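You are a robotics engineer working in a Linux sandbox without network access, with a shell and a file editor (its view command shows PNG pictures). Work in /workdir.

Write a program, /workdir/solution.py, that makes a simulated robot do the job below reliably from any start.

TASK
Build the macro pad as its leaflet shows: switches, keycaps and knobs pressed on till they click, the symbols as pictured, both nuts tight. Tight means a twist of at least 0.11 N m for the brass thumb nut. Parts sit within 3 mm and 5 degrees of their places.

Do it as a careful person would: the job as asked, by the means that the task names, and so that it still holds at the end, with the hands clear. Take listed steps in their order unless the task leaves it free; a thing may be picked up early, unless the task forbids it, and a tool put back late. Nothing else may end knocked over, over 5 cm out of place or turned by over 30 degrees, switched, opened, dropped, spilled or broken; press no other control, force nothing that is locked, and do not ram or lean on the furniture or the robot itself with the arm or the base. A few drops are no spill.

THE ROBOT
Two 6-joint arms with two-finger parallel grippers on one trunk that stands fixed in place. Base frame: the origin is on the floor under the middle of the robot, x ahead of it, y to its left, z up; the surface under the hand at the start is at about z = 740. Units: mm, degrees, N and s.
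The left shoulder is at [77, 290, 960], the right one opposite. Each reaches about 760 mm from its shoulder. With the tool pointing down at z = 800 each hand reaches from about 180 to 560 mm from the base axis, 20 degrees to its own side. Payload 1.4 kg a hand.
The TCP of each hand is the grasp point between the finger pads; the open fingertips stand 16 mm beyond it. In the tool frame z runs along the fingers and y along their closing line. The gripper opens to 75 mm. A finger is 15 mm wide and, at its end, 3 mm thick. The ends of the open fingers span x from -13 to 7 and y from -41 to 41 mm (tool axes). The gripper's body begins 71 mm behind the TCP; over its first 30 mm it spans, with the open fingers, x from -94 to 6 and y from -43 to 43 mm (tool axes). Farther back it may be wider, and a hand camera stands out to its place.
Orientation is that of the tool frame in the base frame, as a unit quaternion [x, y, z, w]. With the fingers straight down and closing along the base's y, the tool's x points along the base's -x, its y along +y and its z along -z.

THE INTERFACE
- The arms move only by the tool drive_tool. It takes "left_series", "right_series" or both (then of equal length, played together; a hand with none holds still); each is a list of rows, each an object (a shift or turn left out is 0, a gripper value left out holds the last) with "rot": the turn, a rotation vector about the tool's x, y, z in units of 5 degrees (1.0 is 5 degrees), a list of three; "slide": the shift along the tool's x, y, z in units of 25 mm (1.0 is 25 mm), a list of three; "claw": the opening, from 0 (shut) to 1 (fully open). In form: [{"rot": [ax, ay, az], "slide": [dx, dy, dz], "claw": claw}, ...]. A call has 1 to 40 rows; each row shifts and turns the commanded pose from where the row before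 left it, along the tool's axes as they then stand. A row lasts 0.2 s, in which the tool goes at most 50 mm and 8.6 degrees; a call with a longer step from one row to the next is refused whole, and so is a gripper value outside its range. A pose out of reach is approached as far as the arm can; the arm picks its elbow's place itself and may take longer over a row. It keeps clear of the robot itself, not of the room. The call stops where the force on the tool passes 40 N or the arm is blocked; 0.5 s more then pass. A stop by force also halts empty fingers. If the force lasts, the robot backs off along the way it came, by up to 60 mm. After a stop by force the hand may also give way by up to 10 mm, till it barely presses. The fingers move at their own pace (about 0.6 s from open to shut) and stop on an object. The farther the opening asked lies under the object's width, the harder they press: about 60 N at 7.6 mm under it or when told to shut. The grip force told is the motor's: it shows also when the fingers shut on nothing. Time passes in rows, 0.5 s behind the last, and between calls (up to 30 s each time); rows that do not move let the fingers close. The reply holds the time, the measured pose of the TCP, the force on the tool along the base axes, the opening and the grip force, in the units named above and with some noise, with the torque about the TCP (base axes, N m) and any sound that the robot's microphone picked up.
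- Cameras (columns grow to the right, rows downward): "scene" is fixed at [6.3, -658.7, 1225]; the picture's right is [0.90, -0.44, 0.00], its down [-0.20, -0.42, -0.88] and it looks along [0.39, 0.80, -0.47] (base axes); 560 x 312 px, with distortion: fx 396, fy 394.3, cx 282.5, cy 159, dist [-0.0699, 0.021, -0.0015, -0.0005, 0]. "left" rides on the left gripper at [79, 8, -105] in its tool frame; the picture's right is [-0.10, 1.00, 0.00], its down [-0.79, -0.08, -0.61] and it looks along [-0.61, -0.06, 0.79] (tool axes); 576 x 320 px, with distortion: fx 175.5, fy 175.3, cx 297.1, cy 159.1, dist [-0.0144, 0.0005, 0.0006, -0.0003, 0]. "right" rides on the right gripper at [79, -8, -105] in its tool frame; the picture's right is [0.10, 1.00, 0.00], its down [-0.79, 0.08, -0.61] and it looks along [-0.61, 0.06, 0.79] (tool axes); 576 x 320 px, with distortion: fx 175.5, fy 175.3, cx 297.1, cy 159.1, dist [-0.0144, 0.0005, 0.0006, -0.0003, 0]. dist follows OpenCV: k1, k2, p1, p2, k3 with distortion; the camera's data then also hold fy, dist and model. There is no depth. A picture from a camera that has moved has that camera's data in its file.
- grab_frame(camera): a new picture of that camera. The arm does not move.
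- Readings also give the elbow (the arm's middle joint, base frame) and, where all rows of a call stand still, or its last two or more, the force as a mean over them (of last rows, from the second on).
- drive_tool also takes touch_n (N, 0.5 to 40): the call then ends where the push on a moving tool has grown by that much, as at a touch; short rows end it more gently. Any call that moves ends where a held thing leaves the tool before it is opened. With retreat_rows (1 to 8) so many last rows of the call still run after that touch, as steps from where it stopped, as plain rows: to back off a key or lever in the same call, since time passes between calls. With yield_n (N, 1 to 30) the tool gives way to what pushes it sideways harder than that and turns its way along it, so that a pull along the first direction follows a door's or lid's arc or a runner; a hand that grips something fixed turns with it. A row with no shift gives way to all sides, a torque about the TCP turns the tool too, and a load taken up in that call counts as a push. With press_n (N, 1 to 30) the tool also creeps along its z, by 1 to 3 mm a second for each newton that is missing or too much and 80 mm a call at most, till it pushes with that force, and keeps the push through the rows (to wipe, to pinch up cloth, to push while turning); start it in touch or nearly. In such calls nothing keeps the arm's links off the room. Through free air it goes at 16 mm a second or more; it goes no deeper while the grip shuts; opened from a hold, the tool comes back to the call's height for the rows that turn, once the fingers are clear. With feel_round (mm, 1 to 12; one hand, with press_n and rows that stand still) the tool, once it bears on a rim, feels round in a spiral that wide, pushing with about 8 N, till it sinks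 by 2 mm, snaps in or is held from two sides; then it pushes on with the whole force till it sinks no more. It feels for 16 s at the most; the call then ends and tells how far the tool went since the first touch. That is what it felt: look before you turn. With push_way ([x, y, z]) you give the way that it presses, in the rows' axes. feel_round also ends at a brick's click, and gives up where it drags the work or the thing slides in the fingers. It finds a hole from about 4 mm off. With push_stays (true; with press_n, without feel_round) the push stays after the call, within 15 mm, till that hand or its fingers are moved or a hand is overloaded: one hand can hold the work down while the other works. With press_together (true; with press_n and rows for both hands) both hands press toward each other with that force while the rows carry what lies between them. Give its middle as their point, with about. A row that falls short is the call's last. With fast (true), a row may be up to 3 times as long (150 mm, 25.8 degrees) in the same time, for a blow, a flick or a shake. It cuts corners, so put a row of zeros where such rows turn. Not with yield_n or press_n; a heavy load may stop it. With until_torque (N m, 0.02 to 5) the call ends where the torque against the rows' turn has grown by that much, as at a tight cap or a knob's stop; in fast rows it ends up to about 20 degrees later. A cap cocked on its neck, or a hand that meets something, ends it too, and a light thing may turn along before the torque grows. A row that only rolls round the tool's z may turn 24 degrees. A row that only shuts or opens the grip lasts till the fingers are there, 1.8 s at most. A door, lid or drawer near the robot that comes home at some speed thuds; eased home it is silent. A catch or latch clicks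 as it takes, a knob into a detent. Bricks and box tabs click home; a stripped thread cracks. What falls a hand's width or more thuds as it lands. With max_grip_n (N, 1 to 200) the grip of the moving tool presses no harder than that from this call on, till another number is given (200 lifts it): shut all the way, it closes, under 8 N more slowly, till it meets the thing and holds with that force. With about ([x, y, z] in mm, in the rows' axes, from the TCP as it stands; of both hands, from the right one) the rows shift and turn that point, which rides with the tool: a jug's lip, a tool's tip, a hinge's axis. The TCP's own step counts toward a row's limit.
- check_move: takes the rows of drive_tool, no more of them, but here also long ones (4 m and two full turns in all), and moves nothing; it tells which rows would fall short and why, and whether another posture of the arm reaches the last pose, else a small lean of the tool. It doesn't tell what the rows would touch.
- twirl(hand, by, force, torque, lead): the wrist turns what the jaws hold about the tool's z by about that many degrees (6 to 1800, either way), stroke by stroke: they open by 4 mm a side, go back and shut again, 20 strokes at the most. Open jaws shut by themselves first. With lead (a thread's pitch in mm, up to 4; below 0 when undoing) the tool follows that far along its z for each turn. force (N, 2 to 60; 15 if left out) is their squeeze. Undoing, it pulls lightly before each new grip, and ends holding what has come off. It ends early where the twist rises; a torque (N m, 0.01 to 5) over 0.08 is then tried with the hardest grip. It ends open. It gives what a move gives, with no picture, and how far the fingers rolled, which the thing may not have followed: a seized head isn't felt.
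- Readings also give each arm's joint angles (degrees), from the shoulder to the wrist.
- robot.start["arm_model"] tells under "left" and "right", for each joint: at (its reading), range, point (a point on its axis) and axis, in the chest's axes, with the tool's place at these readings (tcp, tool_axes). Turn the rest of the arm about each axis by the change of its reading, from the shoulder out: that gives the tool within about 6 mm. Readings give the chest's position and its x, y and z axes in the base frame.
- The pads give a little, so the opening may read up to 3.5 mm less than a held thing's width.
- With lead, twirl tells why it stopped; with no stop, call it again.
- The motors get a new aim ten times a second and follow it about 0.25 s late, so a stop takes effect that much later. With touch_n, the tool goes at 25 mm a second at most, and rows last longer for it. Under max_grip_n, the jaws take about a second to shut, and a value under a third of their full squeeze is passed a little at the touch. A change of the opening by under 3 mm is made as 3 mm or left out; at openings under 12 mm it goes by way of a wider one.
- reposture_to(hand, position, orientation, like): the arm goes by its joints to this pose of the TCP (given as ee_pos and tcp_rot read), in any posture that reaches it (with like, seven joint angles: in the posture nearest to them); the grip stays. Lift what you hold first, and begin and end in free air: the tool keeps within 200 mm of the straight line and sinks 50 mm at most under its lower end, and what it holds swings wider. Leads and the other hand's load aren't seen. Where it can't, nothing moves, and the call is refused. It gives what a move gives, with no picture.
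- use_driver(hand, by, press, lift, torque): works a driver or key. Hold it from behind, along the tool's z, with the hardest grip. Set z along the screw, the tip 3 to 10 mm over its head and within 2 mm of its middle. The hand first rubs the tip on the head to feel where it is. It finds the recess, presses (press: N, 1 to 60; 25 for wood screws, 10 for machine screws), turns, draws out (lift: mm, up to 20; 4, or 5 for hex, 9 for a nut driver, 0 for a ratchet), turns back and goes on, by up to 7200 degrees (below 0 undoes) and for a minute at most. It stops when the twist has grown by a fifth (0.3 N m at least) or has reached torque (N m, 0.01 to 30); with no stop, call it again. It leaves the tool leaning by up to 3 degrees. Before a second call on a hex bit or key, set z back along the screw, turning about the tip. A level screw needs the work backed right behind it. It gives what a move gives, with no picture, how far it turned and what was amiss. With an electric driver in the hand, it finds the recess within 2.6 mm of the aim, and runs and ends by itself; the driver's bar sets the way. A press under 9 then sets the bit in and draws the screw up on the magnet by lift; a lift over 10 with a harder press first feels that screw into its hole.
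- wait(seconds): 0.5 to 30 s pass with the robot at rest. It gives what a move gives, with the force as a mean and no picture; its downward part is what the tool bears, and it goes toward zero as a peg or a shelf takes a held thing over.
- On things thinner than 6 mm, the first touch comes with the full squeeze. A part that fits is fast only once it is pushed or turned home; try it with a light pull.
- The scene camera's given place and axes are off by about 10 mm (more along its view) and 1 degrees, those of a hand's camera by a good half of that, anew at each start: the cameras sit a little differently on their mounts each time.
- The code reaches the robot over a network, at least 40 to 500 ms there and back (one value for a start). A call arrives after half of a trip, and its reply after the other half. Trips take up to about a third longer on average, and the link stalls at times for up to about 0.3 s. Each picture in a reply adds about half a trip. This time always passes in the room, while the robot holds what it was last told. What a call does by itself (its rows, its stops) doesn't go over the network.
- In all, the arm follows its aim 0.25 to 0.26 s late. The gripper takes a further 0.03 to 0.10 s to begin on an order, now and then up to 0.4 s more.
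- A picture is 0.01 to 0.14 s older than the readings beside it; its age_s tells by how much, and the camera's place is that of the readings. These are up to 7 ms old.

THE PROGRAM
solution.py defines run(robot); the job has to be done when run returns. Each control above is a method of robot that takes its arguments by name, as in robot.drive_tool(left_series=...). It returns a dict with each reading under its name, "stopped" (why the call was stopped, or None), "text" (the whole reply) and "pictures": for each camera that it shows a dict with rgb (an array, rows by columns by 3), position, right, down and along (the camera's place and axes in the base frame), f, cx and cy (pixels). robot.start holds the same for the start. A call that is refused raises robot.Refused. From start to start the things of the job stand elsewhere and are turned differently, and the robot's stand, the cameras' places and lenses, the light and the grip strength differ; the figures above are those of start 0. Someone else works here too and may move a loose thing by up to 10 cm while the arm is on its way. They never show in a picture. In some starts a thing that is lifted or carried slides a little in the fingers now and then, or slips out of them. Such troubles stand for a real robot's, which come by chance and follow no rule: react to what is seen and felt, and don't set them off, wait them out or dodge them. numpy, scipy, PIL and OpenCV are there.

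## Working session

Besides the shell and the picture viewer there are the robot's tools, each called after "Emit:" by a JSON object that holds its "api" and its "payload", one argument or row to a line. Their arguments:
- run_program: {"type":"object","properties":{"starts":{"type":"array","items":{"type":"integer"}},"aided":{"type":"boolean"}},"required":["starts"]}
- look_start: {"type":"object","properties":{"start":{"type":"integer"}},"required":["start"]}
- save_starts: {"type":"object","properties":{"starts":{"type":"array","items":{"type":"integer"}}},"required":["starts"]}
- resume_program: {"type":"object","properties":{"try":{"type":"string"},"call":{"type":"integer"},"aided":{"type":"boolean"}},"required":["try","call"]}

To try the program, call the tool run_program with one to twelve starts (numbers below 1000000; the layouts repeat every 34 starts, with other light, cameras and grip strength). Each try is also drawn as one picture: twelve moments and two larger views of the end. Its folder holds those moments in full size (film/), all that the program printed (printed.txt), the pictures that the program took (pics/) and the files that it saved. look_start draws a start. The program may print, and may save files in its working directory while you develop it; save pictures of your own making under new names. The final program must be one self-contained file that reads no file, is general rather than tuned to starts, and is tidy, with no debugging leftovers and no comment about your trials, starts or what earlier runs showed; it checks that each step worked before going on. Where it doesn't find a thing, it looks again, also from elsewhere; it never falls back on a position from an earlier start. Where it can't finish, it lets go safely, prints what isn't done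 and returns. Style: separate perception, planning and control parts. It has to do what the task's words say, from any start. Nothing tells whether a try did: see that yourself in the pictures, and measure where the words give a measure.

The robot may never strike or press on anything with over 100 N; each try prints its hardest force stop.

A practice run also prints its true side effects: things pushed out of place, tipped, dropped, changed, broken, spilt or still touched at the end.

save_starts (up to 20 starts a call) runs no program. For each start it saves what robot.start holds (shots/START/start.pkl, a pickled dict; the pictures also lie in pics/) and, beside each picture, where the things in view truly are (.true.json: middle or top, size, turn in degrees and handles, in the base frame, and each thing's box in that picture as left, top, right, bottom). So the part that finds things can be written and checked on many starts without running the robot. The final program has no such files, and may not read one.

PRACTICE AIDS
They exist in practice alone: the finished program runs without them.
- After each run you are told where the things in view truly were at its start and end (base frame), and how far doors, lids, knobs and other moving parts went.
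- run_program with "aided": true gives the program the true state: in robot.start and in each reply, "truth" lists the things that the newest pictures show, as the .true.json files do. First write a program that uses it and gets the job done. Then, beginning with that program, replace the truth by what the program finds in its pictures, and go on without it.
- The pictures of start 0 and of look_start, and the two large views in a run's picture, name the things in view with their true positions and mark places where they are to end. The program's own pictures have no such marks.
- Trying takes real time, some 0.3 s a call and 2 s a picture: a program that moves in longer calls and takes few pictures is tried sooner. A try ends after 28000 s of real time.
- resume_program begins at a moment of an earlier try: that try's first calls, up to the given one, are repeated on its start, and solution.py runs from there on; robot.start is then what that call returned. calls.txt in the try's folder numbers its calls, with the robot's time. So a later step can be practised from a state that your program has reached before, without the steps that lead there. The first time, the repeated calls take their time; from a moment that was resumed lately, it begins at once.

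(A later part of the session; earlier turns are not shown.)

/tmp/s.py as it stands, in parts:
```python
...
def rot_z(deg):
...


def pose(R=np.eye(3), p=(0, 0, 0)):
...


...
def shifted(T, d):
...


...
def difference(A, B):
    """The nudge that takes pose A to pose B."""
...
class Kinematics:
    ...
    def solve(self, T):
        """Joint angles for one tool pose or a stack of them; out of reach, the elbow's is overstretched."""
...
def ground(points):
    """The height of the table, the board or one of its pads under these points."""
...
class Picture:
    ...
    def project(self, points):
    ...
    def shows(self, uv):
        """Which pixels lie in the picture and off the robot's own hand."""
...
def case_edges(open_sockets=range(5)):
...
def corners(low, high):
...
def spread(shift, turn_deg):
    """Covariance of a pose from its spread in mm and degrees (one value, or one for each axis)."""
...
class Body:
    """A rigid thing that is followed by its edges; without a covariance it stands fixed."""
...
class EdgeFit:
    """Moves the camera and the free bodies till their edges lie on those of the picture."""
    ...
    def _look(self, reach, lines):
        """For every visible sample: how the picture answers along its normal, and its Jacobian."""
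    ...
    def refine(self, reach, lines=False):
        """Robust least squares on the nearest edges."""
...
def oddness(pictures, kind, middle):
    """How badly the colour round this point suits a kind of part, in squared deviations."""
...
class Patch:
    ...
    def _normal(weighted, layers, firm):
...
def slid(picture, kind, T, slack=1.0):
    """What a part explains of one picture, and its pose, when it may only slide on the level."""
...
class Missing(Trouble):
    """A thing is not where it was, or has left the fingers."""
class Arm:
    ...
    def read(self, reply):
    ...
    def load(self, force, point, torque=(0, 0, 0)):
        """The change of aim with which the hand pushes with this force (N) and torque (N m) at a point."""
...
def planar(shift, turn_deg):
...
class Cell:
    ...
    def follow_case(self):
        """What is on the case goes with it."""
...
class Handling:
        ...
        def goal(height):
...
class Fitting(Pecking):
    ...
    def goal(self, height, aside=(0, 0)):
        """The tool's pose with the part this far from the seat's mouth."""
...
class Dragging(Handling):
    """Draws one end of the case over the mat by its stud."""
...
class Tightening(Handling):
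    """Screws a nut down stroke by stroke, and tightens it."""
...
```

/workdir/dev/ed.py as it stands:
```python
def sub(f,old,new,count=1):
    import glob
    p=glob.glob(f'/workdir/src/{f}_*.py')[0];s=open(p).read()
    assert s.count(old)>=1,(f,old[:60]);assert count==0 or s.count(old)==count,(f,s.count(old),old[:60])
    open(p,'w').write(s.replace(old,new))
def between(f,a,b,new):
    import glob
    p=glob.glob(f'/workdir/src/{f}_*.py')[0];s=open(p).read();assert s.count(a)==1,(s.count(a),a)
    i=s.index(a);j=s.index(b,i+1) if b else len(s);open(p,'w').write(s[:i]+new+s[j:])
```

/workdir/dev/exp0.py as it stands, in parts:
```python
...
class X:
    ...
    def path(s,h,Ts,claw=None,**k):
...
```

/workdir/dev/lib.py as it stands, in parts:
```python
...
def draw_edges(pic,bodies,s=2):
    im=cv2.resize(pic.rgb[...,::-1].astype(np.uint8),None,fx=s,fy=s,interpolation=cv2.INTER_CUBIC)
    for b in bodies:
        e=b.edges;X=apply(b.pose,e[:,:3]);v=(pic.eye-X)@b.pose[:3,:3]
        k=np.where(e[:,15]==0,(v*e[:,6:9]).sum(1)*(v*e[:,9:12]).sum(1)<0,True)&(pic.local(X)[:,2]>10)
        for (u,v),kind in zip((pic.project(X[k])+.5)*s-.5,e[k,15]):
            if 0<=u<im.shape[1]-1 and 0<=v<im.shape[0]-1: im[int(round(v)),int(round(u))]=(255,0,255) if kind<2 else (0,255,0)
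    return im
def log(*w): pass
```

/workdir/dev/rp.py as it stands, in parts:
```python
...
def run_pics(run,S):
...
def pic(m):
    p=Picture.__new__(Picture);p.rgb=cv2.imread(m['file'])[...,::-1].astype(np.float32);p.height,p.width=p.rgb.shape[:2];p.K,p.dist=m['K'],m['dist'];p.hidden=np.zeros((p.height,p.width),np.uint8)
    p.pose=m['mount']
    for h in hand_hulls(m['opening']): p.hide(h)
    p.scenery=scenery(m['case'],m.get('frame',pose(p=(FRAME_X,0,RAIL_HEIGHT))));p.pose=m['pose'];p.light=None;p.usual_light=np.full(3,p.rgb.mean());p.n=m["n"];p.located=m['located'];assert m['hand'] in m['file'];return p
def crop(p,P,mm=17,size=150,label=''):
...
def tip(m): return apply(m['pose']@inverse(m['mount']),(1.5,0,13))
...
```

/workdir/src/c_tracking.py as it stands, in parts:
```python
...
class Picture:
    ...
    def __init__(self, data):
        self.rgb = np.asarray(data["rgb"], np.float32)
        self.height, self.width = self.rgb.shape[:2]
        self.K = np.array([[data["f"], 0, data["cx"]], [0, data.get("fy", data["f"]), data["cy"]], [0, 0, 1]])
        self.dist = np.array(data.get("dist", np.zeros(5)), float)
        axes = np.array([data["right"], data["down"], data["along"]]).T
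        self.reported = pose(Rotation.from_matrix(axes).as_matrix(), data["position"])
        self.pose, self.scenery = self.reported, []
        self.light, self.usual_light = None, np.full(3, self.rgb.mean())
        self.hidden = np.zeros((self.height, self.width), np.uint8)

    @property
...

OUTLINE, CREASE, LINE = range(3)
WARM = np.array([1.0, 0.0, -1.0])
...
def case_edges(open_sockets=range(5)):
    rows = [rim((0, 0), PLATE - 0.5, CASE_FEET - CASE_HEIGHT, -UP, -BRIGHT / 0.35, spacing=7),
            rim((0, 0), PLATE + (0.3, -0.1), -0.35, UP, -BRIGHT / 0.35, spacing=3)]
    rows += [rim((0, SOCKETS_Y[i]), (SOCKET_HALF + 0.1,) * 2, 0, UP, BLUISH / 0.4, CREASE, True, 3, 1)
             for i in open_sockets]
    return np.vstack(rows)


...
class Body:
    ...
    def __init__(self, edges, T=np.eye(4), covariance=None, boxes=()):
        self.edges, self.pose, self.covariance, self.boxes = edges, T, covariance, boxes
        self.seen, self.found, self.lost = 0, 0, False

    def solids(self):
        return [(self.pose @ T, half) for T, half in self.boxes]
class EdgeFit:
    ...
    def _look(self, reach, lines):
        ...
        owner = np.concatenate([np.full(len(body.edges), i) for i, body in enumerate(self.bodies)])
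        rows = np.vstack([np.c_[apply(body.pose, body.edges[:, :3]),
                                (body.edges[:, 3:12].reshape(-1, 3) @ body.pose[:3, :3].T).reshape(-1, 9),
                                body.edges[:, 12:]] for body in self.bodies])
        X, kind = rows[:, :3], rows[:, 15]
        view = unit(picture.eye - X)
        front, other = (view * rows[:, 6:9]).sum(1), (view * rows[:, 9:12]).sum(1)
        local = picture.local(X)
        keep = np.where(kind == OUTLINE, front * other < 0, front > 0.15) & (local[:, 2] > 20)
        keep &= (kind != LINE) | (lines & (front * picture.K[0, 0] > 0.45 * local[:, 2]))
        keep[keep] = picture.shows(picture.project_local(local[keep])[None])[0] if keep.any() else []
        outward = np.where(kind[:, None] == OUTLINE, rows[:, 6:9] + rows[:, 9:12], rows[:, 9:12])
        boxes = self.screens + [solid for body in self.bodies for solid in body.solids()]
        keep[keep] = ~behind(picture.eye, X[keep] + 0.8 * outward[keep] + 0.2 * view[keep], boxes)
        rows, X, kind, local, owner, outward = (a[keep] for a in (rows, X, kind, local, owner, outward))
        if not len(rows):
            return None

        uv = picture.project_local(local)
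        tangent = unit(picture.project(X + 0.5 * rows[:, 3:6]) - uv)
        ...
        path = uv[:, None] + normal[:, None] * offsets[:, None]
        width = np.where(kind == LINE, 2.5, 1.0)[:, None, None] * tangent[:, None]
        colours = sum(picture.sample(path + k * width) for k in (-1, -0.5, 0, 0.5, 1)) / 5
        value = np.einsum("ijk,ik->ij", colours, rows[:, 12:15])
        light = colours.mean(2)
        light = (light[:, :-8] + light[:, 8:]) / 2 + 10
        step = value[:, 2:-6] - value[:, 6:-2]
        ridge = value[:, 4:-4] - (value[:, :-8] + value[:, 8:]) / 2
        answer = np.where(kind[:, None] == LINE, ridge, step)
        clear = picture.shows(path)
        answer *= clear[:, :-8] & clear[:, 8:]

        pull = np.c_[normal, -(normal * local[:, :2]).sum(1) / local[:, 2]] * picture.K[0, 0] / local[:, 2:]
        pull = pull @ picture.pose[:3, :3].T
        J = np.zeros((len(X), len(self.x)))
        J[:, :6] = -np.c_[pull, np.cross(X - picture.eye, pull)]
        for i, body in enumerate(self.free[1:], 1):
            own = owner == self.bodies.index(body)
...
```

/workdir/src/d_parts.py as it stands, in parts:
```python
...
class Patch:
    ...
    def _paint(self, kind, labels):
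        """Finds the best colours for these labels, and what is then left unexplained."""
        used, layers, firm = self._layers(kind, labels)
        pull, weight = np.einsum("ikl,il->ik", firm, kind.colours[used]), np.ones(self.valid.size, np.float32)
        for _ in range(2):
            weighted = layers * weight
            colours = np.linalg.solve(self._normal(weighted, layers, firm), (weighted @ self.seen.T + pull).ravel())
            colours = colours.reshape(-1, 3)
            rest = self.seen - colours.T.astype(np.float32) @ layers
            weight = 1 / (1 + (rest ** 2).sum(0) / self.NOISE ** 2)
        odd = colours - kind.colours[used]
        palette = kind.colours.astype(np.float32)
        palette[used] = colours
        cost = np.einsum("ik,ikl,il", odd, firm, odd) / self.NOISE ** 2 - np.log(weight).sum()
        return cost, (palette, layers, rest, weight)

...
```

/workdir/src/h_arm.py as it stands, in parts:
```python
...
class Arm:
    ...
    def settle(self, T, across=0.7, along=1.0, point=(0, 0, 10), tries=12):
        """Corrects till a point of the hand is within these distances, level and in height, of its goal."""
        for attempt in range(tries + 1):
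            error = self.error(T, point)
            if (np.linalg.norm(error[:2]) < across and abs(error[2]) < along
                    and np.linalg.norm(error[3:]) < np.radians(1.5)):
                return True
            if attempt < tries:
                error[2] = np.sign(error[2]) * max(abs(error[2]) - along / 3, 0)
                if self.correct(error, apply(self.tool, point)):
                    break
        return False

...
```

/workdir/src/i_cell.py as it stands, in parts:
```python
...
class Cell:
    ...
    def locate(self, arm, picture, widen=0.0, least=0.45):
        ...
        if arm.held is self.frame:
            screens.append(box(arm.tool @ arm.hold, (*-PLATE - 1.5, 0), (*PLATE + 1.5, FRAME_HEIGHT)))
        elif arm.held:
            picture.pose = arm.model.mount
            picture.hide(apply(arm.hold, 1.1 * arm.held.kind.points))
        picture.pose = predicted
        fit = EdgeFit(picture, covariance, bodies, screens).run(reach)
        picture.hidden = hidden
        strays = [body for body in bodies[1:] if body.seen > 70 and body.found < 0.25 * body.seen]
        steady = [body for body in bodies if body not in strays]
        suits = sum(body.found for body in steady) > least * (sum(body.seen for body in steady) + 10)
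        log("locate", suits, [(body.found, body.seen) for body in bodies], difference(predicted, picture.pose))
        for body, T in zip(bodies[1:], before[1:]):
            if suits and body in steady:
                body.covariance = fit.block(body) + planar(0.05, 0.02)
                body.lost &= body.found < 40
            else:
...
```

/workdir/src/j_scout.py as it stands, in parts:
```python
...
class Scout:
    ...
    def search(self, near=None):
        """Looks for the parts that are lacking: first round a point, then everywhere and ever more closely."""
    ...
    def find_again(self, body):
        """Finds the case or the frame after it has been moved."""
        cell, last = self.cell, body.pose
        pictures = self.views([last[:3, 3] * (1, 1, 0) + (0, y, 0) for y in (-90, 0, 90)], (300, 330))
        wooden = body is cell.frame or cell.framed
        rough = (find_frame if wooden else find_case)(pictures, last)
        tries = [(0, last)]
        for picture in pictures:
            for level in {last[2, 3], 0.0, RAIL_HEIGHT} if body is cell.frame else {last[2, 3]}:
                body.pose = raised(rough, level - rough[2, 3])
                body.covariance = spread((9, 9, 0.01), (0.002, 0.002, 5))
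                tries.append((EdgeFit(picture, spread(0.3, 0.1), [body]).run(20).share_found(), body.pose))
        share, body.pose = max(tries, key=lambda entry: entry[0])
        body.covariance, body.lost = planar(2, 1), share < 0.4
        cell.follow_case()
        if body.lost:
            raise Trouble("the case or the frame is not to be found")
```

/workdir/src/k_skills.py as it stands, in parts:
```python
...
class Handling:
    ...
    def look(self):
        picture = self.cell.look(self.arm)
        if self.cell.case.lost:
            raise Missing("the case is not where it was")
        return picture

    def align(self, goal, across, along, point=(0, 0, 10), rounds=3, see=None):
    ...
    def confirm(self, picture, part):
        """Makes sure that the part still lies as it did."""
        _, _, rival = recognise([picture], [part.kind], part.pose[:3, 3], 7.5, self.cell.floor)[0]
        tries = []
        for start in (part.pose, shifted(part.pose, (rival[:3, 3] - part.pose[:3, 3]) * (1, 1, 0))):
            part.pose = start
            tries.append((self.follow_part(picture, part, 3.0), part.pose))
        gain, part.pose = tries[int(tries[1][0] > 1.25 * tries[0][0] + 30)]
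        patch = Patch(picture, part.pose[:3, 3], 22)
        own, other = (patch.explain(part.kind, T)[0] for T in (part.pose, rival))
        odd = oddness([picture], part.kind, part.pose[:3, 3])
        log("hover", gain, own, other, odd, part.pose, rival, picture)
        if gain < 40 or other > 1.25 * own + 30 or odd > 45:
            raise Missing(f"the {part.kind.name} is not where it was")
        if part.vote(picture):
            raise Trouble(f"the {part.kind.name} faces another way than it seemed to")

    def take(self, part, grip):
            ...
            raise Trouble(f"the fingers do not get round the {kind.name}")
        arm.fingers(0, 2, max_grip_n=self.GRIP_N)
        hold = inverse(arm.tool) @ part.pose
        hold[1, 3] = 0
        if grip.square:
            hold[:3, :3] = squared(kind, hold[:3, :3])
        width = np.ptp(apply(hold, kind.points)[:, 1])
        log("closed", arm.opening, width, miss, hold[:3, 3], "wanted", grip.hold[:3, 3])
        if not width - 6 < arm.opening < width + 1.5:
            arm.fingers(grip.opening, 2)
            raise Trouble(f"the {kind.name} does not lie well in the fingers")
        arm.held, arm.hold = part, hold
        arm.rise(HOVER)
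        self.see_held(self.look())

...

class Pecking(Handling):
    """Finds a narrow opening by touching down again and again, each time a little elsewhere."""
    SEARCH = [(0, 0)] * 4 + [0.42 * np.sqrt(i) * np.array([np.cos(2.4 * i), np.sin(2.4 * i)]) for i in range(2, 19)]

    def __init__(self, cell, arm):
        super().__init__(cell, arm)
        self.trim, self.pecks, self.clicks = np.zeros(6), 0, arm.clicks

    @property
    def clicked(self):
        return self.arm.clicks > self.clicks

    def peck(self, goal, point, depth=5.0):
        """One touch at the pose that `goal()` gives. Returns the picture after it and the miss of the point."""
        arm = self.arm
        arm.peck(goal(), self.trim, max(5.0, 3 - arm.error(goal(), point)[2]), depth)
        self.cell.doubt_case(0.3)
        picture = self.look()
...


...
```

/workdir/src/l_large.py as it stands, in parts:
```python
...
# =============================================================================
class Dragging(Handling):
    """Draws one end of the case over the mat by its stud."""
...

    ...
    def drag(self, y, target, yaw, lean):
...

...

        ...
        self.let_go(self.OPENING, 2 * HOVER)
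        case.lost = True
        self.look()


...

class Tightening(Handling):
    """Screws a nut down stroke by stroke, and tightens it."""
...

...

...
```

```bash
cd /workdir/dev; cp -r ../src /tmp/src045; export OMP_NUM_THREADS=1 OPENBLAS_NUM_THREADS=1; cat > e4.py <<'E'
from ed import *
sub('c','''        self.light, self.usual_light = None, np.full(3, self.rgb.mean())
''','''        self.light, self.usual_light = None, np.full(3, self.rgb.mean())
        self.shade = 1.0                  # the least share of the mat's light that falls on a part
''')
sub('d','''        pull, weight = np.einsum("ikl,il->ik", firm, kind.colours[used]), np.ones(self.valid.size, np.float32)
        for _ in range(2):
            weighted = layers * weight
            colours = np.linalg.solve(self._normal(weighted, layers, firm), (weighted @ self.seen.T + pull).ravel())
            colours = colours.reshape(-1, 3)
''','''        usual, weight, lit = kind.colours[used], np.ones(self.valid.size, np.float32), 1.0
        pull = np.einsum("ikl,il->ik", firm, usual)
        for _ in range(2):
            weighted = layers * weight
            match = weighted @ self.seen.T + lit * pull
            colours = np.linalg.solve(self._normal(weighted, layers, firm), match.ravel()).reshape(-1, 3)
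            lit = np.clip((pull * colours).sum() / (pull * usual).sum(), self.picture.shade, 1)
''')
sub('d','odd = colours - kind.colours[used]','odd = colours - lit * usual')
E
python e4.py; sed -i 's/p.light=None;/p.light=None;p.shade=1.0;/' rp.py; cat > /tmp/a.py <<'E'
import sys;sys.path.insert(0,'/workdir/dev')
from rp import *
import re
rng=np.random.default_rng(0)
R=[]
for S in (16,2,9,12,13):
    M=run_pics(45,S);kind=None
    for l in open(f'/workdir/runs/045_start{S}/log.txt'):
        w=l.split()
        if len(w)>3 and w[1]=='plan' and w[2] in('fit','move'):
            kind=[k for k in KINDS if k.name.split()[0]==w[3]][0]
        if len(w)>3 and w[1]=='hover':
            m=re.search(r'\[(\S+) (\S+) (\S+)\]y(\S+)t(\d+) ',l);x,y,z,yaw,t=map(float,m.groups())
            if t>1 or int(w[0]) not in M: continue
            p=pic(M[int(w[0])]);T=pose(rot_z(yaw),(x,y,z));o=[]
            for sh in (1,.5):
                p.shade=sh;o.append(slid(p,kind,T,3)[0])
                e=[]
                for a in range(0,360,60):
                    U=shifted(T,rot_z(a)[:,0]*30)
                    if ground(U[:3,3])==ground(T[:3,3]) and p.shows(p.project(U[:3,3]+corners([-10]*3,[10]*3))[None]).all() and all(np.linalg.norm(t['p']-U[:3,3])>27 for t in M[int(w[0])]['truth']): e.append(slid(p,kind,U,3)[0])
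                o.append(max(e,default=-999))
            R.append((kind.name,o))
for k in KINDS:
    A=np.array([o for n,o in R if n==k.name]).round();print(k.name);print(A.T.astype(int))
E
python /tmp/a.py
```

```text
switch
[[ 648  547  399  630  696  839  430  528  675  495  693  550  400  361  559  480  604  429  710  356  711  447  489  477  437  486  512]
 [-526 -521 -296 -114 -494 -388 -366 -301 -573 -359 -387 -531 -251 -313 -299 -263 -526 -269 -276 -293 -438 -315 -282 -328 -392 -999 -291]
 [ 647  558  458  663  696  839  432  537  677  501  692  550  462  415  620  512  620  447  712  400  719  470  544  521  519  505  543]
 [-508 -493 -174 -101 -492 -364 -362 -232 -573 -351 -376 -531 -154 -277 -132 -198 -526 -154 -234 -262 -398 -296 -181 -224 -345 -999 -212]]
nut
[[ 592  890  141  553  430  303  321  467  316  322  330]
 [-382 -388  -55 -153 -546 -151 -208 -309 -303 -249  -61]
 [ 613  892  150  564  434  324  326  477  334  330  340]
 [-382 -389  -58 -157 -547 -155 -210 -309 -305 -250  -59]]
knob
[[ 490  526  432  512  538  370  410 1476  382  476]
 [ -19   21  -16    6  -10    4  -15  -16   -6    0]
 [ 496  547  443  534  550  382  415 1475  384  483]
 [ -19   27  -16    6   -4    5  -15    7   -6    0]]
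white keycap
[[  22  -44   20   20   27  160  620  339  607  670  270  506  509]
 [-375 -386 -147 -356 -124 -384 -247 -311 -138 -207 -222 -163 -175]
 [ 249  213  265  236  237  300  639  419  615  693  358  552  565]
 [-119 -124  -65 -124  -49 -131 -138 -110    8  -97 -101  -44  -42]]
green keycap
[[ 533  506  379  476  475  539  505  647]
 [-690 -544 -429 -381 -437 -834 -693 -964]
 [ 532  518  469  526  499  546  554  667]
 [-690 -545 -420 -379 -433 -834 -693 -964]]
red keycap
[[  380   388   681   374   495]
 [ -999  -381  -798 -1053  -534]
 [  557   445   714   467   510]
 [ -999  -329  -736  -999  -393]]
blue keycap
[[  369   330   466   115   408   335   704   513   430   400   544   488]
 [ -851  -777  -418  -572  -562  -519 -1062  -759  -729  -706  -659  -565]
 [  465   446   502   292   503   438   713   603   552   457   562   563]
 [ -636  -565  -419  -334  -430  -470 -1057  -747  -683  -674  -631  -438]]
yellow keycap
[[  423   224   512   337   459   305]
 [ -471  -477 -1255  -999  -828  -254]
 [  532   374   575   392   523   421]
 [ -184  -233 -1113  -999  -731  -191]]
```

```bash
cd /workdir/dev; export OMP_NUM_THREADS=1 OPENBLAS_NUM_THREADS=1; python rp.py 45 16 f 302 430 443 516; cat > /tmp/a.py <<'E'
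import sys;sys.path.insert(0,'/workdir/dev')
from rp import *
import re
for run,S in [(45,s) for s in (16,2,9,12,13,14,17,110)]+[(42,s) for s in (6,8,11,24)]:
    M=run_pics(run,S);L=open(f'/workdir/runs/0{run}_start{S}/log.txt').read()
    a=int(re.search(r'(\d+) DONE drawing',L).group(1));b=int(re.search(r'(\d+) (DONE|FAILED) switch 5',L).group(1))
    D=[];sh=[]
    for n,m in M.items():
        if not a<n<b or not m['located']: continue
        if np.linalg.norm(m['pose'][:3,3]-m['case'][:3,3])>230: continue
        p=pic(m);body=Body(case_edges([]),m['case'],None,[box(np.eye(4),(*-PLATE,-CASE_HEIGHT),(*PLATE,0))])
        res=[]
        for c in np.eye(3):
            body.edges[:,12:15]=c
            r=EdgeFit(p,spread(.01,.001),[body])._look(0.5,False)
            if r is None: break
            res.append(r[2][:,1])
        else: D.append(np.array(res).T)
    D=np.vstack(D);print(run,S,len(D),'median',np.median(D,0),'bright pct',np.percentile(-D.mean(1),[10,25,50,75]),'b-r',np.percentile(D[:,2]-D[:,0],[10,25,50,75,90]))
E
python /tmp/a.py
```

```text
45 16 3848 median [-0.05 -0.04  0.  ] bright pct [-0.39 -0.21  0.03  0.44] b-r [-0.02 -0.    0.03  0.08  0.11]
45 2 7173 median [-0.13 -0.13 -0.1 ] bright pct [-0.15 -0.06  0.12  0.3 ] b-r [-0.    0.01  0.03  0.05  0.06]
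45 9 3767 median [-0.28 -0.29 -0.26] bright pct [-0.04  0.07  0.27  0.46] b-r [-0.02 -0.    0.02  0.04  0.06]
45 12 4604 median [-0.32 -0.33 -0.31] bright pct [0.   0.13 0.32 0.53] b-r [-0.05 -0.02  0.    0.03  0.05]
45 13 4053 median [-0.24 -0.25 -0.22] bright pct [-0.08  0.01  0.24  0.4 ] b-r [-0.01  0.01  0.03  0.04  0.06]
45 14 4081 median [-0.29 -0.29 -0.27] bright pct [-0.05  0.07  0.28  0.43] b-r [0.   0.02 0.03 0.04 0.05]
45 17 6367 median [-0.17 -0.18 -0.14] bright pct [-0.13 -0.    0.16  0.33] b-r [-0.02 -0.01  0.02  0.05  0.07]
45 110 5807 median [-0.38 -0.39 -0.38] bright pct [-0.    0.17  0.39  0.54] b-r [-0.03 -0.01  0.    0.02  0.05]
42 6 3615 median [-0.36 -0.36 -0.34] bright pct [-0.03  0.1   0.35  0.53] b-r [-0.02 -0.    0.02  0.04  0.06]
42 8 5149 median [-0.26 -0.26 -0.23] bright pct [-0.06  0.05  0.25  0.4 ] b-r [-0.01  0.    0.02  0.04  0.05]
42 11 3399 median [-0.23 -0.22 -0.19] bright pct [-0.1  -0.    0.21  0.4 ] b-r [0.02 0.03 0.04 0.05 0.05]
42 24 5509 median [-0.34 -0.35 -0.33] bright pct [-0.    0.21  0.34  0.44] b-r [-0.03 -0.01  0.    0.02  0.05]
```

View /workdir/v/a.png

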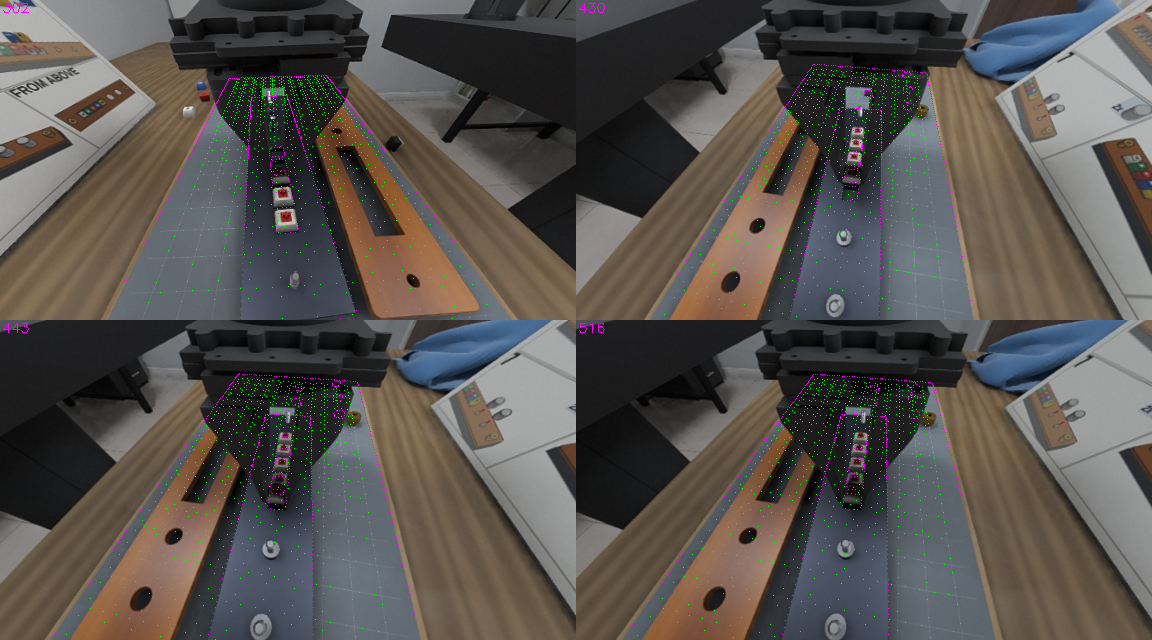

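```bash
cd /workdir/dev; export OMP_NUM_THREADS=1 OPENBLAS_NUM_THREADS=1; cat > /tmp/a.py <<'E'
import sys;sys.path.insert(0,'/workdir/dev')
from rp import *
import re
rng=np.random.default_rng(0)
def E(mode,socks):
    e=case_edges(socks)
    if mode==1: e=np.vstack([e,rim((0,0),PLATE+(0.1,-0.1),-0.2,UP,BRIGHT/0.35,spacing=3)])
    return e
for run,S in [(45,s) for s in (16,2,9,13,17)]+[(42,s) for s in (11,)]:
    M=run_pics(run,S);L=open(f'/workdir/runs/0{run}_start{S}/log.txt').read()
    a=int(re.search(r'(\d+) DONE drawing',L).group(1));b=int(re.search(r'(\d+) (DONE|FAILED) switch 5',L).group(1))
    ends=[int(x) for x in re.findall(r'(\d+) (?:DONE|FAILED) switch',L)]
    D=[]
    for n,m in M.items():
        if not a<n<b or not m['located']: continue
        if np.linalg.norm(m['pose'][:3,3]-m['case'][:3,3])>200: continue
        p=pic(m);socks=range(sum(n>e for e in ends),5);row=[]
        for mode in (0,1):
          for off in ((0,0,0),(rng.choice([-1,1])*rng.uniform(6,30),rng.uniform(-30,30),0)):
            p.pose=m['pose']
            body=Body(E(0,socks),m['case'],None,[box(np.eye(4),(*-PLATE,-CASE_HEIGHT),(*PLATE,0))]);EdgeFit(p,spread(.01,.001),[body]).refine(1);seen=body.seen
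            body=Body(E(mode,socks),shifted(m['case'],off),planar(.5,.2),[box(np.eye(4),(*-PLATE,-CASE_HEIGHT),(*PLATE,0))])
            EdgeFit(p,spread(.1,.03),[body]).run(5);p.pose=m['pose']
            row+=[body.found/max(seen,1),(body.pose[:3,3]-m['case'][:3,3])[0]]
        if seen>70: D.append(row)
    D=np.array(D);print(run,S,len(D))
    for i in (0,4): print('   share',np.percentile(D[:,i],[0,10,50]),'dx',D[:,i+1].mean().round(2),D[:,i+1].std().round(2),'moved',np.percentile(D[:,i+2],[50,90,100]))
E
python /tmp/a.py
```

```text
45 16 26
   share [0.24 0.28 0.47] dx 0.0 0.03 moved [0.02 0.12 0.13]
   share [0.7  0.73 0.77] dx 0.1 0.09 moved [0.05 0.17 0.22]
45 2 63
   share [0.23 0.3  0.51] dx 0.01 0.04 moved [0.01 0.09 0.18]
   share [0.37 0.48 0.67] dx 0.03 0.05 moved [0.02 0.14 0.53]
45 9 27
   share [0.47 0.53 0.6 ] dx -0.02 0.07 moved [0.02 0.16 0.52]
   share [0.54 0.6  0.67] dx -0.02 0.07 moved [0.03 0.28 0.35]
45 13 40
   share [0.36 0.4  0.49] dx -0.01 0.07 moved [0.02 0.15 0.4 ]
   share [0.48 0.53 0.59] dx -0.01 0.07 moved [0.04 0.26 0.48]
45 17 59
   share [0.34 0.37 0.46] dx -0.01 0.07 moved [0.01 0.1  0.23]
   share [0.46 0.52 0.66] dx -0.01 0.07 moved [0.02 0.22 0.56]
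42 11 34
   share [0.38 0.44 0.52] dx -0.03 0.07 moved [0.02 0.07 0.16]
   share [0.55 0.58 0.64] dx -0.04 0.07 moved [0.01 0.32 0.8 ]
```

```bash
cd /workdir/dev; export OMP_NUM_THREADS=1 OPENBLAS_NUM_THREADS=1; cat > e5.py <<'E'
from ed import *
sub('c','OUTLINE, CREASE, LINE = range(3)','OUTLINE, GLOSSY, CREASE, LINE = range(4)    # a glossy outline may be lighter or darker than what is behind it')
sub('c','-0.35, UP, -BRIGHT / 0.35, spacing=3)]','-0.35, UP, BRIGHT / 0.35, GLOSSY, spacing=3)]')
sub('c','keep = np.where(kind == OUTLINE,','keep = np.where(kind < CREASE,')
sub('c','outward = np.where(kind[:, None] == OUTLINE,','outward = np.where(kind[:, None] < CREASE,')
sub('c','''        answer = np.where(kind[:, None] == LINE, ridge, step)
''','''        answer = np.select([kind[:, None] == LINE, kind[:, None] == GLOSSY], [ridge, np.abs(step)], step)
''')
sub('c','''        self.seen, self.found, self.lost = 0, 0, False
''','''        self.seen, self.found, self.lost = 0, 0, False
        self.least = 0.25                 # with a smaller share of its edges found, it is taken to have been moved
''')
sub('i','body.found < 0.25 * body.seen','body.found < body.least * body.seen')
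sub('j','''        cell.follow_case()
        if body.lost:''','''        if np.linalg.norm(difference(last, body.pose) * (1, 1, 1, 130, 130, 130)) < 1.5:
            body.least *= 0.7
        cell.follow_case()
        if body.lost:''')
sub('k','''        picture = self.cell.look(self.arm)
        if self.cell.case.lost:
            raise Missing("the case is not where it was")
        return picture
''','''        picture = self.cell.look(self.arm)
        picture.shade = 0.5
        return picture
''')
sub('k','''class Pecking(Handling):
''','''class CaseWork(Handling):
    """Moves that rely on where the case is."""

    def look(self):
        picture = super().look()
        if self.cell.case.lost:
            raise Missing("the case is not where it was")
        return picture


class Pecking(CaseWork):
''')
sub('l','class Dragging(Handling)','class Dragging(CaseWork)')
sub('l','class Tightening(Handling)','class Tightening(CaseWork)')
sub('l','''        case.lost = True
        self.look()
''','''        case.lost = True
        self.cell.look(arm)
''')
sub('k','''        odd = oddness([picture], part.kind, part.pose[:3, 3])
        log("hover", gain, own, other, odd, part.pose, rival, picture)
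        if gain < 40 or other > 1.25 * own + 30 or odd > 45:''','''        log("hover", gain, own, other, 0, part.pose, rival, picture)
        if gain < 40 or other > 1.25 * own + 30:''')
sub('k','if not width - 6 < arm.opening','if not width - (3.5 if grip.square else 6) < arm.opening')
sub('h','''        """Corrects till a point of the hand is within these distances, level and in height, of its goal."""
''','''        """Corrects till a point of the hand is within these distances, level and in height, of its goal.
        A stretched arm is unsteady and is given more leeway."""
        leeway = np.interp(np.degrees(self.q[2] - self.kinematics.offsets[2]), (14, 26), (2.5, 1))
        across, along = leeway * across, leeway * along
''')
E
python e5.py; sed -i 's/e\[:,15\]==0/e[:,15]<2/; s/if kind<2/if kind<3/' lib.py; grep -n "TROUBLE" ../runs/045_start{110,2,12}/log.txt | cut -c1-250
```

```text
../runs/045_start110/log.txt:53:192 TROUBLE the case is not where it was 
../runs/045_start110/log.txt:272:758 TROUBLE the red keycap is not where it was 
../runs/045_start110/log.txt:274:760 TROUBLE the right arm was stopped: stopped in row 16 (right hand): the force on the tool passed its limit at 40 N (the readings are from after the stop); the commanded pose is now the measured one 
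../runs/045_start110/log.txt:817:1329 TROUBLE the knob is not where it was 
../runs/045_start2/log.txt:183:548 TROUBLE the case is not where it was 
../runs/045_start2/log.txt:184:551 TROUBLE the case is not where it was 
../runs/045_start2/log.txt:301:910 TROUBLE the nut is not in its seat 
../runs/045_start2/log.txt:434:1280 TROUBLE the blue keycap is not in its seat 
../runs/045_start2/log.txt:453:1332 TROUBLE the blue keycap is not in its seat 
../runs/045_start2/log.txt:492:1418 TROUBLE the knob faces another way than it seemed to 
../runs/045_start12/log.txt:330:1037 TROUBLE the fingers do not get round the blue keycap 
../runs/045_start12/log.txt:350:1114 TROUBLE the blue keycap is not in its seat 
```

```bash
cd /workdir/dev; sed -n 268,280p ../runs/045_start110/log.txt | cut -c1-250; echo; awk '$1>=1225 && $1<=1370' ../runs/045_start2/log.txt | grep -v "spots\| locate" | cut -c1-200; echo;  awk '$1>=875 && $1<=925' ../runs/045_start2/log.txt | grep -v "spots\| locate" | cut -c1-200; echo; awk '$1>=1085 && $1<=1125' ../runs/045_start12/log.txt | grep -v "spots\| locate" | cut -c1-200
```

```text
752 stroke 1 stopped in row 5 (right hand): the torque grew by  [-0.02 -0.12 -0.03] [2.0 1.2 1.6] <nut [27 -115 33] y-65 t0> case[30.4 2.4]-1.8
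754 DONE nut 2 clock 1755 real 1660 cpu 176
754 plan move red keycap [127.1 -279.0 0.9]y73t51 (right y-17 l10 o27 sq1 c9.6) [89.3 -200.0 20.4]y-180t135 
758 hover 5.75 -4.66 -64.6 12.1 [126.4 -280.5 0.9]y79t51 [129.3 -283.6 -5.3]y-107t93 #758 <red [138 -286 -3] y-106 t96>
758 TROUBLE the red keycap is not where it was 
760 reply stops so far: 1, the hardest at 40 N stopped in row 16 (right hand): the force on the tool passed its limit at 40 N (the readings are from after the stop); the commanded pose is now the measured one 
760 TROUBLE the right arm was stopped: stopped in row 16 (right hand): the force on the tool passed its limit at 40 N (the readings are from after the stop); the commanded pose is now the measured one 
761 reply stops so far: 1, the hardest at 40 N 
762 reply stops so far: 1, the hardest at 40 N 
763 reply stops so far: 1, the hardest at 40 N 
764 reply stops so far: 1, the hardest at 40 N 
766 reply stops so far: 1, the hardest at 40 N 
768 reply stops so far: 1, the hardest at 40 N 

1226    held 66.6 -0.53 -0.75 -0.14 
1226 gauge [-15.0 -18.0] [1.3 -0.4 0.4] 6.40 [3.2 -0.0 13.6] #1226 <yellow [18 -14 32] y-88 t1> case[32.1 -1.3]0.7
1228    held 78.1 0.13 -1.52 1.39 
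1228 gauge [-15.0 -18.0] [0.5 0.7 -0.1] 6.30 [3.2 0.1 13.4] #1228 <yellow [17 -13 32] y-88 t0> case[32.1 -1.3]0.7
1232 peck [0.00 0.00] [-0.5 1.2 -1.1] 2.90 0 #1232 <yellow [31 6 35] y-88 t2> case[32.1 -1.3]0.7
1233 reply heard: snap 
1234    held 40.8 0.00 0.00 1.39 
1234 pressed 1 3.05 0.00 #1234 <yellow [32 5 33] y-88 t1> case[32.1 -1.3]0.7
1236 DONE the yellow keycap clock 2735 real 2326 cpu 168
1236 plan fit blue keycap [56.1 -326.6 -5.4]y40t0 (right y40 l-12 o28 sq1 c0.1) 6.39 -90.0 
1238 hover 116 112 113 15.1 [56.6 -326.8 -5.3]y39t0 [56.6 -326.7 -5.5]y39t0 #1238 <blue [56 -327 -6] y39 t0>
1254 closed 17.4 17.8 [0.2 -0.2 -0.1][-0.1 0.2 -1.4] [0.0 0.0 13.2] wanted [0.0 0.0 13.0] <blue [56 -327 -6] y39 t0> case[32.0 -1.6]0.7
1256    held 10.4 0.00 0.00 -0.00 
1258    held 437 0.03 -0.89 0.89 
1263    held 484 0.16 0.70 0.19 
1263 gauge [-24.0 -24.0] [1.8 0.6 0.5] 4.90 [-0.4 0.0 13.6] #1263 <blue [9 -1 32] y-90 t1> case[32.0 -1.5]0.7
1265    held 468 0.07 0.19 -0.00 
1265 gauge [-24.0 -24.0] [-0.7 1.6 -0.0] 4.60 [-0.4 -0.0 13.6] #1265 <blue [7 1 32] y-90 t0> case[32.0 -1.5]0.6
1269 peck [0.00 0.00] [-22.3 -4.2 -3.2] 4.60 0 #1269 <blue [10 20 33] y-89 t5> case[32.0 -1.5]0.7
1272    held 447 0.35 2.55 -2.55 
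1272 pressed 0 4.53 0.35 #1272 <blue [9 20 32] y-88 t1> case[32.1 -1.5]0.7
1276    height -495 -261 [-0.1 0.0 7.0] [30.5 28.1 32.0]y-179t0 (#1276) 
1278    height -429 -304 [-0.0 0.0 7.0] [31.5 24.3 36.9]y17t49 (#1276 #1278) 
1280    height -511 -490 [-0.0 -0.0 6.7] [31.6 24.2 36.9]y19t48 (#1276 #1278 #1280) 
1280 seen None <red [31 43 33] y-88 t0> case[32.0 -0.8]0.7
1280 TROUBLE the blue keycap is not in its seat 
1287 inspect [31.6 24.1 33.2] 3 341 blue keycap [8.3 19.3 32.5]y-179t0 (#1283 #1285 #1287) <blue [8 20 32] y-89 t0>
1287 plan fit blue keycap [8.3 19.3 32.5]y-89t0 (right y91 l10 o24 sq1 c4.8) 7.71 90.0 
1289 hover 408 390 391 0.76 [8.1 19.2 32.5]y-89t0 [8.0 19.8 31.8]y-89t0 #1289 <blue [8 20 32] y-89 t0>
1306 closed 17.4 17.8 [-0.1 -0.4 0.2][0.1 -0.1 0.3] [4.8 0.0 13.3] wanted [5.2 0.0 13.5] <blue [8 20 32] y-89 t0> case[32.0 -0.9]0.7
1308    held 323 0.59 0.45 -0.45 
1310    held 88.9 -0.24 -0.11 -0.34 
1315    held 160 -0.11 -0.39 0.05 
1315 gauge [-24.0 -6.0] [0.28 0.01 0.23] 4.50 [5.1 0.0 13.7] #1315 <blue [8 18 32] y-88 t1> case[32.1 -1.1]0.7
1317    held 144 -0.05 -0.11 0.16 
1317 gauge [-24.0 -6.0] [-1.0 -0.7 -0.0] 4.70 [5.1 0.0 13.7] #1317 <blue [7 17 32] y-89 t0> case[32.1 -1.2]0.7
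1321 peck [0.00 0.00] [-18.4 -2.1 -1.8] 3.90 0 #1321 <blue [13 22 34] y-89 t4> case[32.1 -1.5]0.7
1324    held 172 0.16 -1.01 1.18 
1324 pressed 0 3.77 0.16 #1324 <blue [12 20 33] y-89 t2> case[32.1 -1.5]0.7
1328    height -347 -155 [-0.3 -0.2 7.3] [31.0 19.3 34.5]y179t0 (#1328) 
1330    height -367 -250 [-0.6 -0.0 6.0] [31.1 20.5 31.7]y-180t0 (#1328 #1330) 
1332    height -463 -422 [-0.5 -0.3 6.2] [29.7 26.1 33.6]y-179t100 (#1328 #1330 #1332) 
1332 seen None <red [31 43 33] y-88 t0> case[32.0 -1.5]0.7
1332 TROUBLE the blue keycap is not in its seat 
1339 inspect [31.6 23.5 33.2] 3 794 blue keycap [12.5 19.7 32.5]y-89t0 (#1335 #1337 #1339) <blue [12 20 32] y-90 t0>
1339 plan fit blue keycap [12.5 19.7 32.5]y-89t0 (right y91 l10 o28 sq1 c4.2) 7.57 90.0 
1341 hover 336 395 399 1.72 [12.6 19.7 32.5]y-89t0 [12.5 20.6 31.4]y-89t0 #1341 <blue [12 20 32] y-90 t0>
1356 closed 17.4 17.8 [0.9 0.1 0.5][0.1 -0.2 -0.3] [1.0 0.0 14.7] wanted [2.8 0.0 14.4] <blue [12 20 32] y-90 t0> case[32.0 -1.5]0.7
1358    held 327 0.81 -1.42 1.42 
1360    held 84.4 0.00 0.00 1.42 
1365    held 185 0.07 0.40 1.02 
1365 gauge [-24.0 0.0] [1.9 1.6 -1.1] 4.50 [2.5 0.1 13.8] #1365 <blue [10 24 32] y-89 t1> case[32.0 -1.6]0.7
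1367    held 179 0.09 -0.30 1.33 
1367 gauge [-24.0 0.0] [-1.7 -0.1 -0.0] 3.70 [2.4 0.1 13.8] #1367 <blue [6 23 32] y-89 t1> case[32.1 -1.6]0.7

883 closed 15.9 17.1 [0.5 -0.4 0.1][-0.0 -0.2 0.2] [4.6 0.0 12.0] wanted [4.0 0.0 13.0] <nut [161 190 -5] y-65 t0> case[29.3 -1.1]-0.5
885    held 542 -0.92 0.00 0.00 
887    held 699 0.00 0.00 0.00 
894    held 349 -0.41 0.00 0.00 
894 gauge [0.0 18.0] [0.5 -2.0 0.8] 4.10 [2.4 -0.0 14.2] #894 <nut [30 -105 33] y-37 t1> case[29.3 -1.0]-0.5
896    held 341 -0.09 0.00 0.00 
896 gauge [0.0 18.0] [1.3 -1.1 -0.1] 3.50 [2.6 -0.0 13.9] #896 <nut [29 -102 33] y-37 t1> case[29.3 -0.9]-0.5
900 peck [0.00 0.00] [3.4 8.5 -3.8] 3.70 0 #900 <nut [31 -111 37] y-37 t0> case[29.4 -0.7]-0.6
901    held 407 0.27 0.00 0.00 
901 pressed 0 3.75 0.27 #901 <nut [31 -111 37] y-37 t0> case[29.5 -0.6]-0.6
906    height -8.64 130 [-0.0 -0.0 14.0] [30.2 -115.6 40.9]y-20t93 (#906) 
908    height -5.07 724 [-0.4 0.8 5.0] [32.4 -111.0 33.4]y163t33 (#906 #908) 
910    height 3.68 574 [-0.2 0.9 5.0] [32.2 -110.8 33.7]y162t33 (#906 #908 #910) 
910 seen None <nut [32 -109 35] y-37 t20> case[29.6 -0.4]-0.5
910 TROUBLE the nut is not in its seat 
917 inspect [28.6 -118.4 33.0] 3 624 nut [32.7 -109.1 34.7]y179t22 (#913 #915 #917) <nut [32 -109 35] y-37 t20>
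917 plan move nut [32.7 -109.1 34.7]y179t22 (right y83 l-25 o27 sq1 c0.1) [-47.3 -151.3 20.3]y120t180 
919 hover 236 232 251 27.3 [32.4 -108.2 34.7]y177t22 [30.8 -108.4 34.6]y142t28 #919 <nut [32 -109 35] y-37 t20>

1086    held 420 -3.69 -0.15 0.15 
1090    held 186 0.00 0.00 0.15 
1097    held 411 -0.19 -0.57 0.73 
1097 gauge [-24.0 0.0] [1.5 -1.5 1.9] 4.90 [-4.4 0.1 9.7] #1097 <blue [37 22 32] y-90 t1> case[59.3 -0.5]-0.4
1099    held 427 0.01 -0.93 1.66 
1099 gauge [-24.0 0.0] [-0.3 1.3 -0.0] 5.30 [-4.4 0.2 9.7] #1099 <blue [35 26 32] y-90 t1> case[59.3 -0.5]-0.4
1103 peck [0.00 0.00] [-21.2 2.7 -3.3] 2.90 0 #1103 <blue [38 27 33] y-90 t2> case[59.4 -0.4]-0.4
1106    held 368 -0.02 0.81 0.85 
1106 pressed 0 3.42 0.02 #1106 <blue [38 27 33] y-90 t2> case[59.3 -0.4]-0.4
1110    height -597 -342 [0.6 -0.7 9.7] [54.7 23.7 35.6]y-91t0 (#1110) 
1112    height -523 -535 [0.8 -0.7 9.8] [57.5 22.3 37.1]y79t100 (#1110 #1112) 
1114    height -570 -387 [0.7 -0.4 5.0] [55.2 23.9 30.6]y90t0 (#1110 #1112 #1114) 
1114 seen None <yellow [60 5 33] y-90 t0> case[59.3 -0.6]-0.4
1114 TROUBLE the blue keycap is not in its seat 
1121 inspect [59.5 24.4 32.8] 3 1146 blue keycap [37.5 27.2 32.0]y-89t0 (#1117 #1119 #1121) <blue [37 27 32] y-90 t0>
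1121 plan fit blue keycap [37.5 27.2 32.0]y-89t0 (left y-89 l0 o28 sq1 c4.3) 7.05 -90.0 
1123 hover 545 552 563 0.26 [37.2 27.3 32.0]y-89t0 [37.1 26.6 30.7]y-89t0 #1123 <blue [37 27 32] y-90 t0>
```

```bash
cd /workdir/dev; export OMP_NUM_THREADS=1 OPENBLAS_NUM_THREADS=1; cat >> rp.py <<'E'
def moves(d):
    M=[]
    with open(d+'/moves.pk','rb') as f:
        while 1:
            try: M.append(pickle.load(f))
            except EOFError: break
    return M
E
cat > mv.py <<'E'
from rp import *
a=sys.argv;d=sorted(glob.glob(f'/workdir/runs/{int(a[1]):03d}_start{a[2]}'))[0];P=run_pics(a[1],a[2])
for m in moves(d):
    if any(int(w.split('-')[0])<=m['n']<=int(w.split('-')[-1]) for w in a[3:]):
        print(m['n'],m['by'][:5],m['hand'][0],len(m['aims']),'q',np.degrees(m['q']).round(1),'lead',np.degrees(m['aims'][-1]-m['q']).round(1),'z',round(m['z'],1),m['force'].round(0),(m['stopped'] or '')[:40],tip(P[m['n']+1]).round(1) if m['n']+1 in P else '')
E
python mv.py 45 2 894-900 1263-1270 1315-1321; python mv.py 45 12 1097-1103; python mv.py 45 110 755-764; python rp.py 45 110 f 758
```

```text
895 peck l 8 q [52.6 64.8 55.7 11.5 83.3 -5. ] lead [ 0.3  1.6 -0.1  0.5 -0.5  0.4] z 44.1 [-5.  8.  4.]  [  29.5 -102.    34.4]
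897 follo l 4 q [52.6 63.7 54.8 14.2 83.2 -4.9] lead [ 0.1 -1.5 -1.   0.6 -0.3  0.1] z 54.3 [ 1.  1. -2.]  
898 follo l 5 q [53.3 69.7 43.1 21.1 84.4 -4.2] lead [ 0.6  0.1  0.4 -1.2  0.1  0.3] z 50.5 [-8. 13.  1.]  
899 peck l 8 q [53.3 69.6 43.9 20.3 84.2 -4.5] lead [ 0.5  1.2  0.7 -1.2 -0.7  0.6] z 49.9 [-0.  2.  4.]  [  31.9 -110.6   38.6]
1264 peck r 8 q [ 15.4  38.5 100.7  39.5  78.3 103. ] lead [ 0.2  1.5  0.6 -1.1 -0.1 -0.2] z 45.6 [-0. -0.  5.]  [ 7.4  2.6 33.1]
1266 follo r 3 q [ 15.2  37.9  99.2  42.1  78.6 102.4] lead [ 0.  -1.5 -0.1  0.   0.5 -0.2] z 53.6 [-0. -0. -2.]  
1267 follo r 9 q [ 17.5  42.9  90.8  49.1  78.6 104.3] lead [ 0.3  0.6 -1.5 -3.2  0.6  1.2] z 50.4 [-7. -4.  1.]  
1268 peck r 8 q [ 17.8  43.4  91.   48.4  78.2 104.3] lead [-0.   1.2 -0.1 -4.7  0.3  0.8] z 46.2 [-0. -0.  5.]  [10.  21.1 33.7]
1270 push r 9 q [ 17.7  43.6  90.8  48.9  78.3 104.3] lead [ 0.1  0.6  0.5 -0.4  1.2  0.1] z 46.1 [-4. -1.  2.]  
1316 peck r 8 q [ 30.6  45.   83.3  50.   83.4 -62.2] lead [ 0.3  1.3  0.8 -1.7 -0.3  0.4] z 46.6 [-3. -3.  5.]  [ 6.9 20.1 33.4]
1318 follo r 3 q [ 30.5  44.2  82.6  51.3  83.4 -62.2] lead [ 0.3 -1.2 -0.6  0.4 -0.4 -0.1] z 54.5 [ 3.  3. -3.]  
1319 follo r 7 q [ 30.   49.4  73.   59.   82.8 -62.6] lead [-0.6  0.8 -0.9 -2.7 -0.  -1. ] z 56.0 [-8. -3.  1.]  
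1320 peck r 8 q [ 30.2  50.   73.8  57.6  82.7 -61.9] lead [-0.1  1.1  0.1 -3.9  0.3 -0.9] z 48.4 [-1. -0.  4.]  [13.8 24.9 35.4]
1098 peck l 8 q [ 39.5  48.9  78.1  53.   90.4 -52.8] lead [ 0.3  1.4  0.6 -1.  -0.4  0.4] z 41.4 [ 1. -1.  5.]  [35.3 31.8 28.5]
1100 follo l 3 q [ 39.6  47.6  78.3  53.8  91.1 -52.7] lead [ 0.5 -1.   0.1  0.3  0.5  0.6] z 50.1 [ 7. -6. -1.]  
1101 follo l 7 q [ 38.5  51.9  69.9  60.9  90.3 -53.6] lead [-0.9  0.7 -0.5 -3.1  1.3 -1.2] z 53.3 [-1. -2.  2.]  
1102 peck l 8 q [ 38.6  52.7  71.1  59.3  89.9 -53.4] lead [-0.4  0.8  0.1 -3.8  0.8 -0.6] z 41.7 [-2.  1.  3.]  [38.5 33.  29.1]
755 follo r 1 q [ 23.1  43.5  76.6  64.4  93.4 -66.8] lead [ 0.  -0.9 -0.1 -0.5 -0.   0.1] z 90.5 [-3. -1. -2.]  
757 follo r 12 q [-4.7 66.  45.5 62.  94.7  9. ] lead [-0.2  1.2 -0.1  0.   0.5  0.6] z 38.6 [-1.  2.  1.]  [ 130.2 -279.2   25.8]
759 follo r 5 q [-4.7 65.4 42.2 66.4 94.8  9. ] lead [-0.1 -1.4 -0.5  0.2  0.2  0.4] z 58.6 [-5.  1. -3.]  
760 follo r 12 q [ -1.1  70.8  40.2  65.3  87.8 -33.5] lead [ 0.2  2.1 -2.2 -0.3 -0.4 -0.4] z 19.9 [-2.  0. -2.] stopped in row 16 (right hand): the forc 
761 follo r 5 q [ -1.2  69.5  37.1  68.8  87.8 -33.5] lead [ 0.1 -0.8 -0.5  0.9 -0.  -0. ] z 44.0 [ 2. -1. -2.]  
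762 follo r 7 q [ -1.2  69.3  31.   74.8  87.8 -33.5] lead [ 0.   1.3 -2.1  1.7 -0.  -0. ] z 73.7 [ 8. -1.  1.]  
764 follo r 12 q [41.3 46.  66.  61.7 94.   8.1] lead [ 0.3 -1.4  1.  -0.6  0.7  0.7] z 111.3 [5. 3. 0.]  [-34.   62.5  98.4]
```

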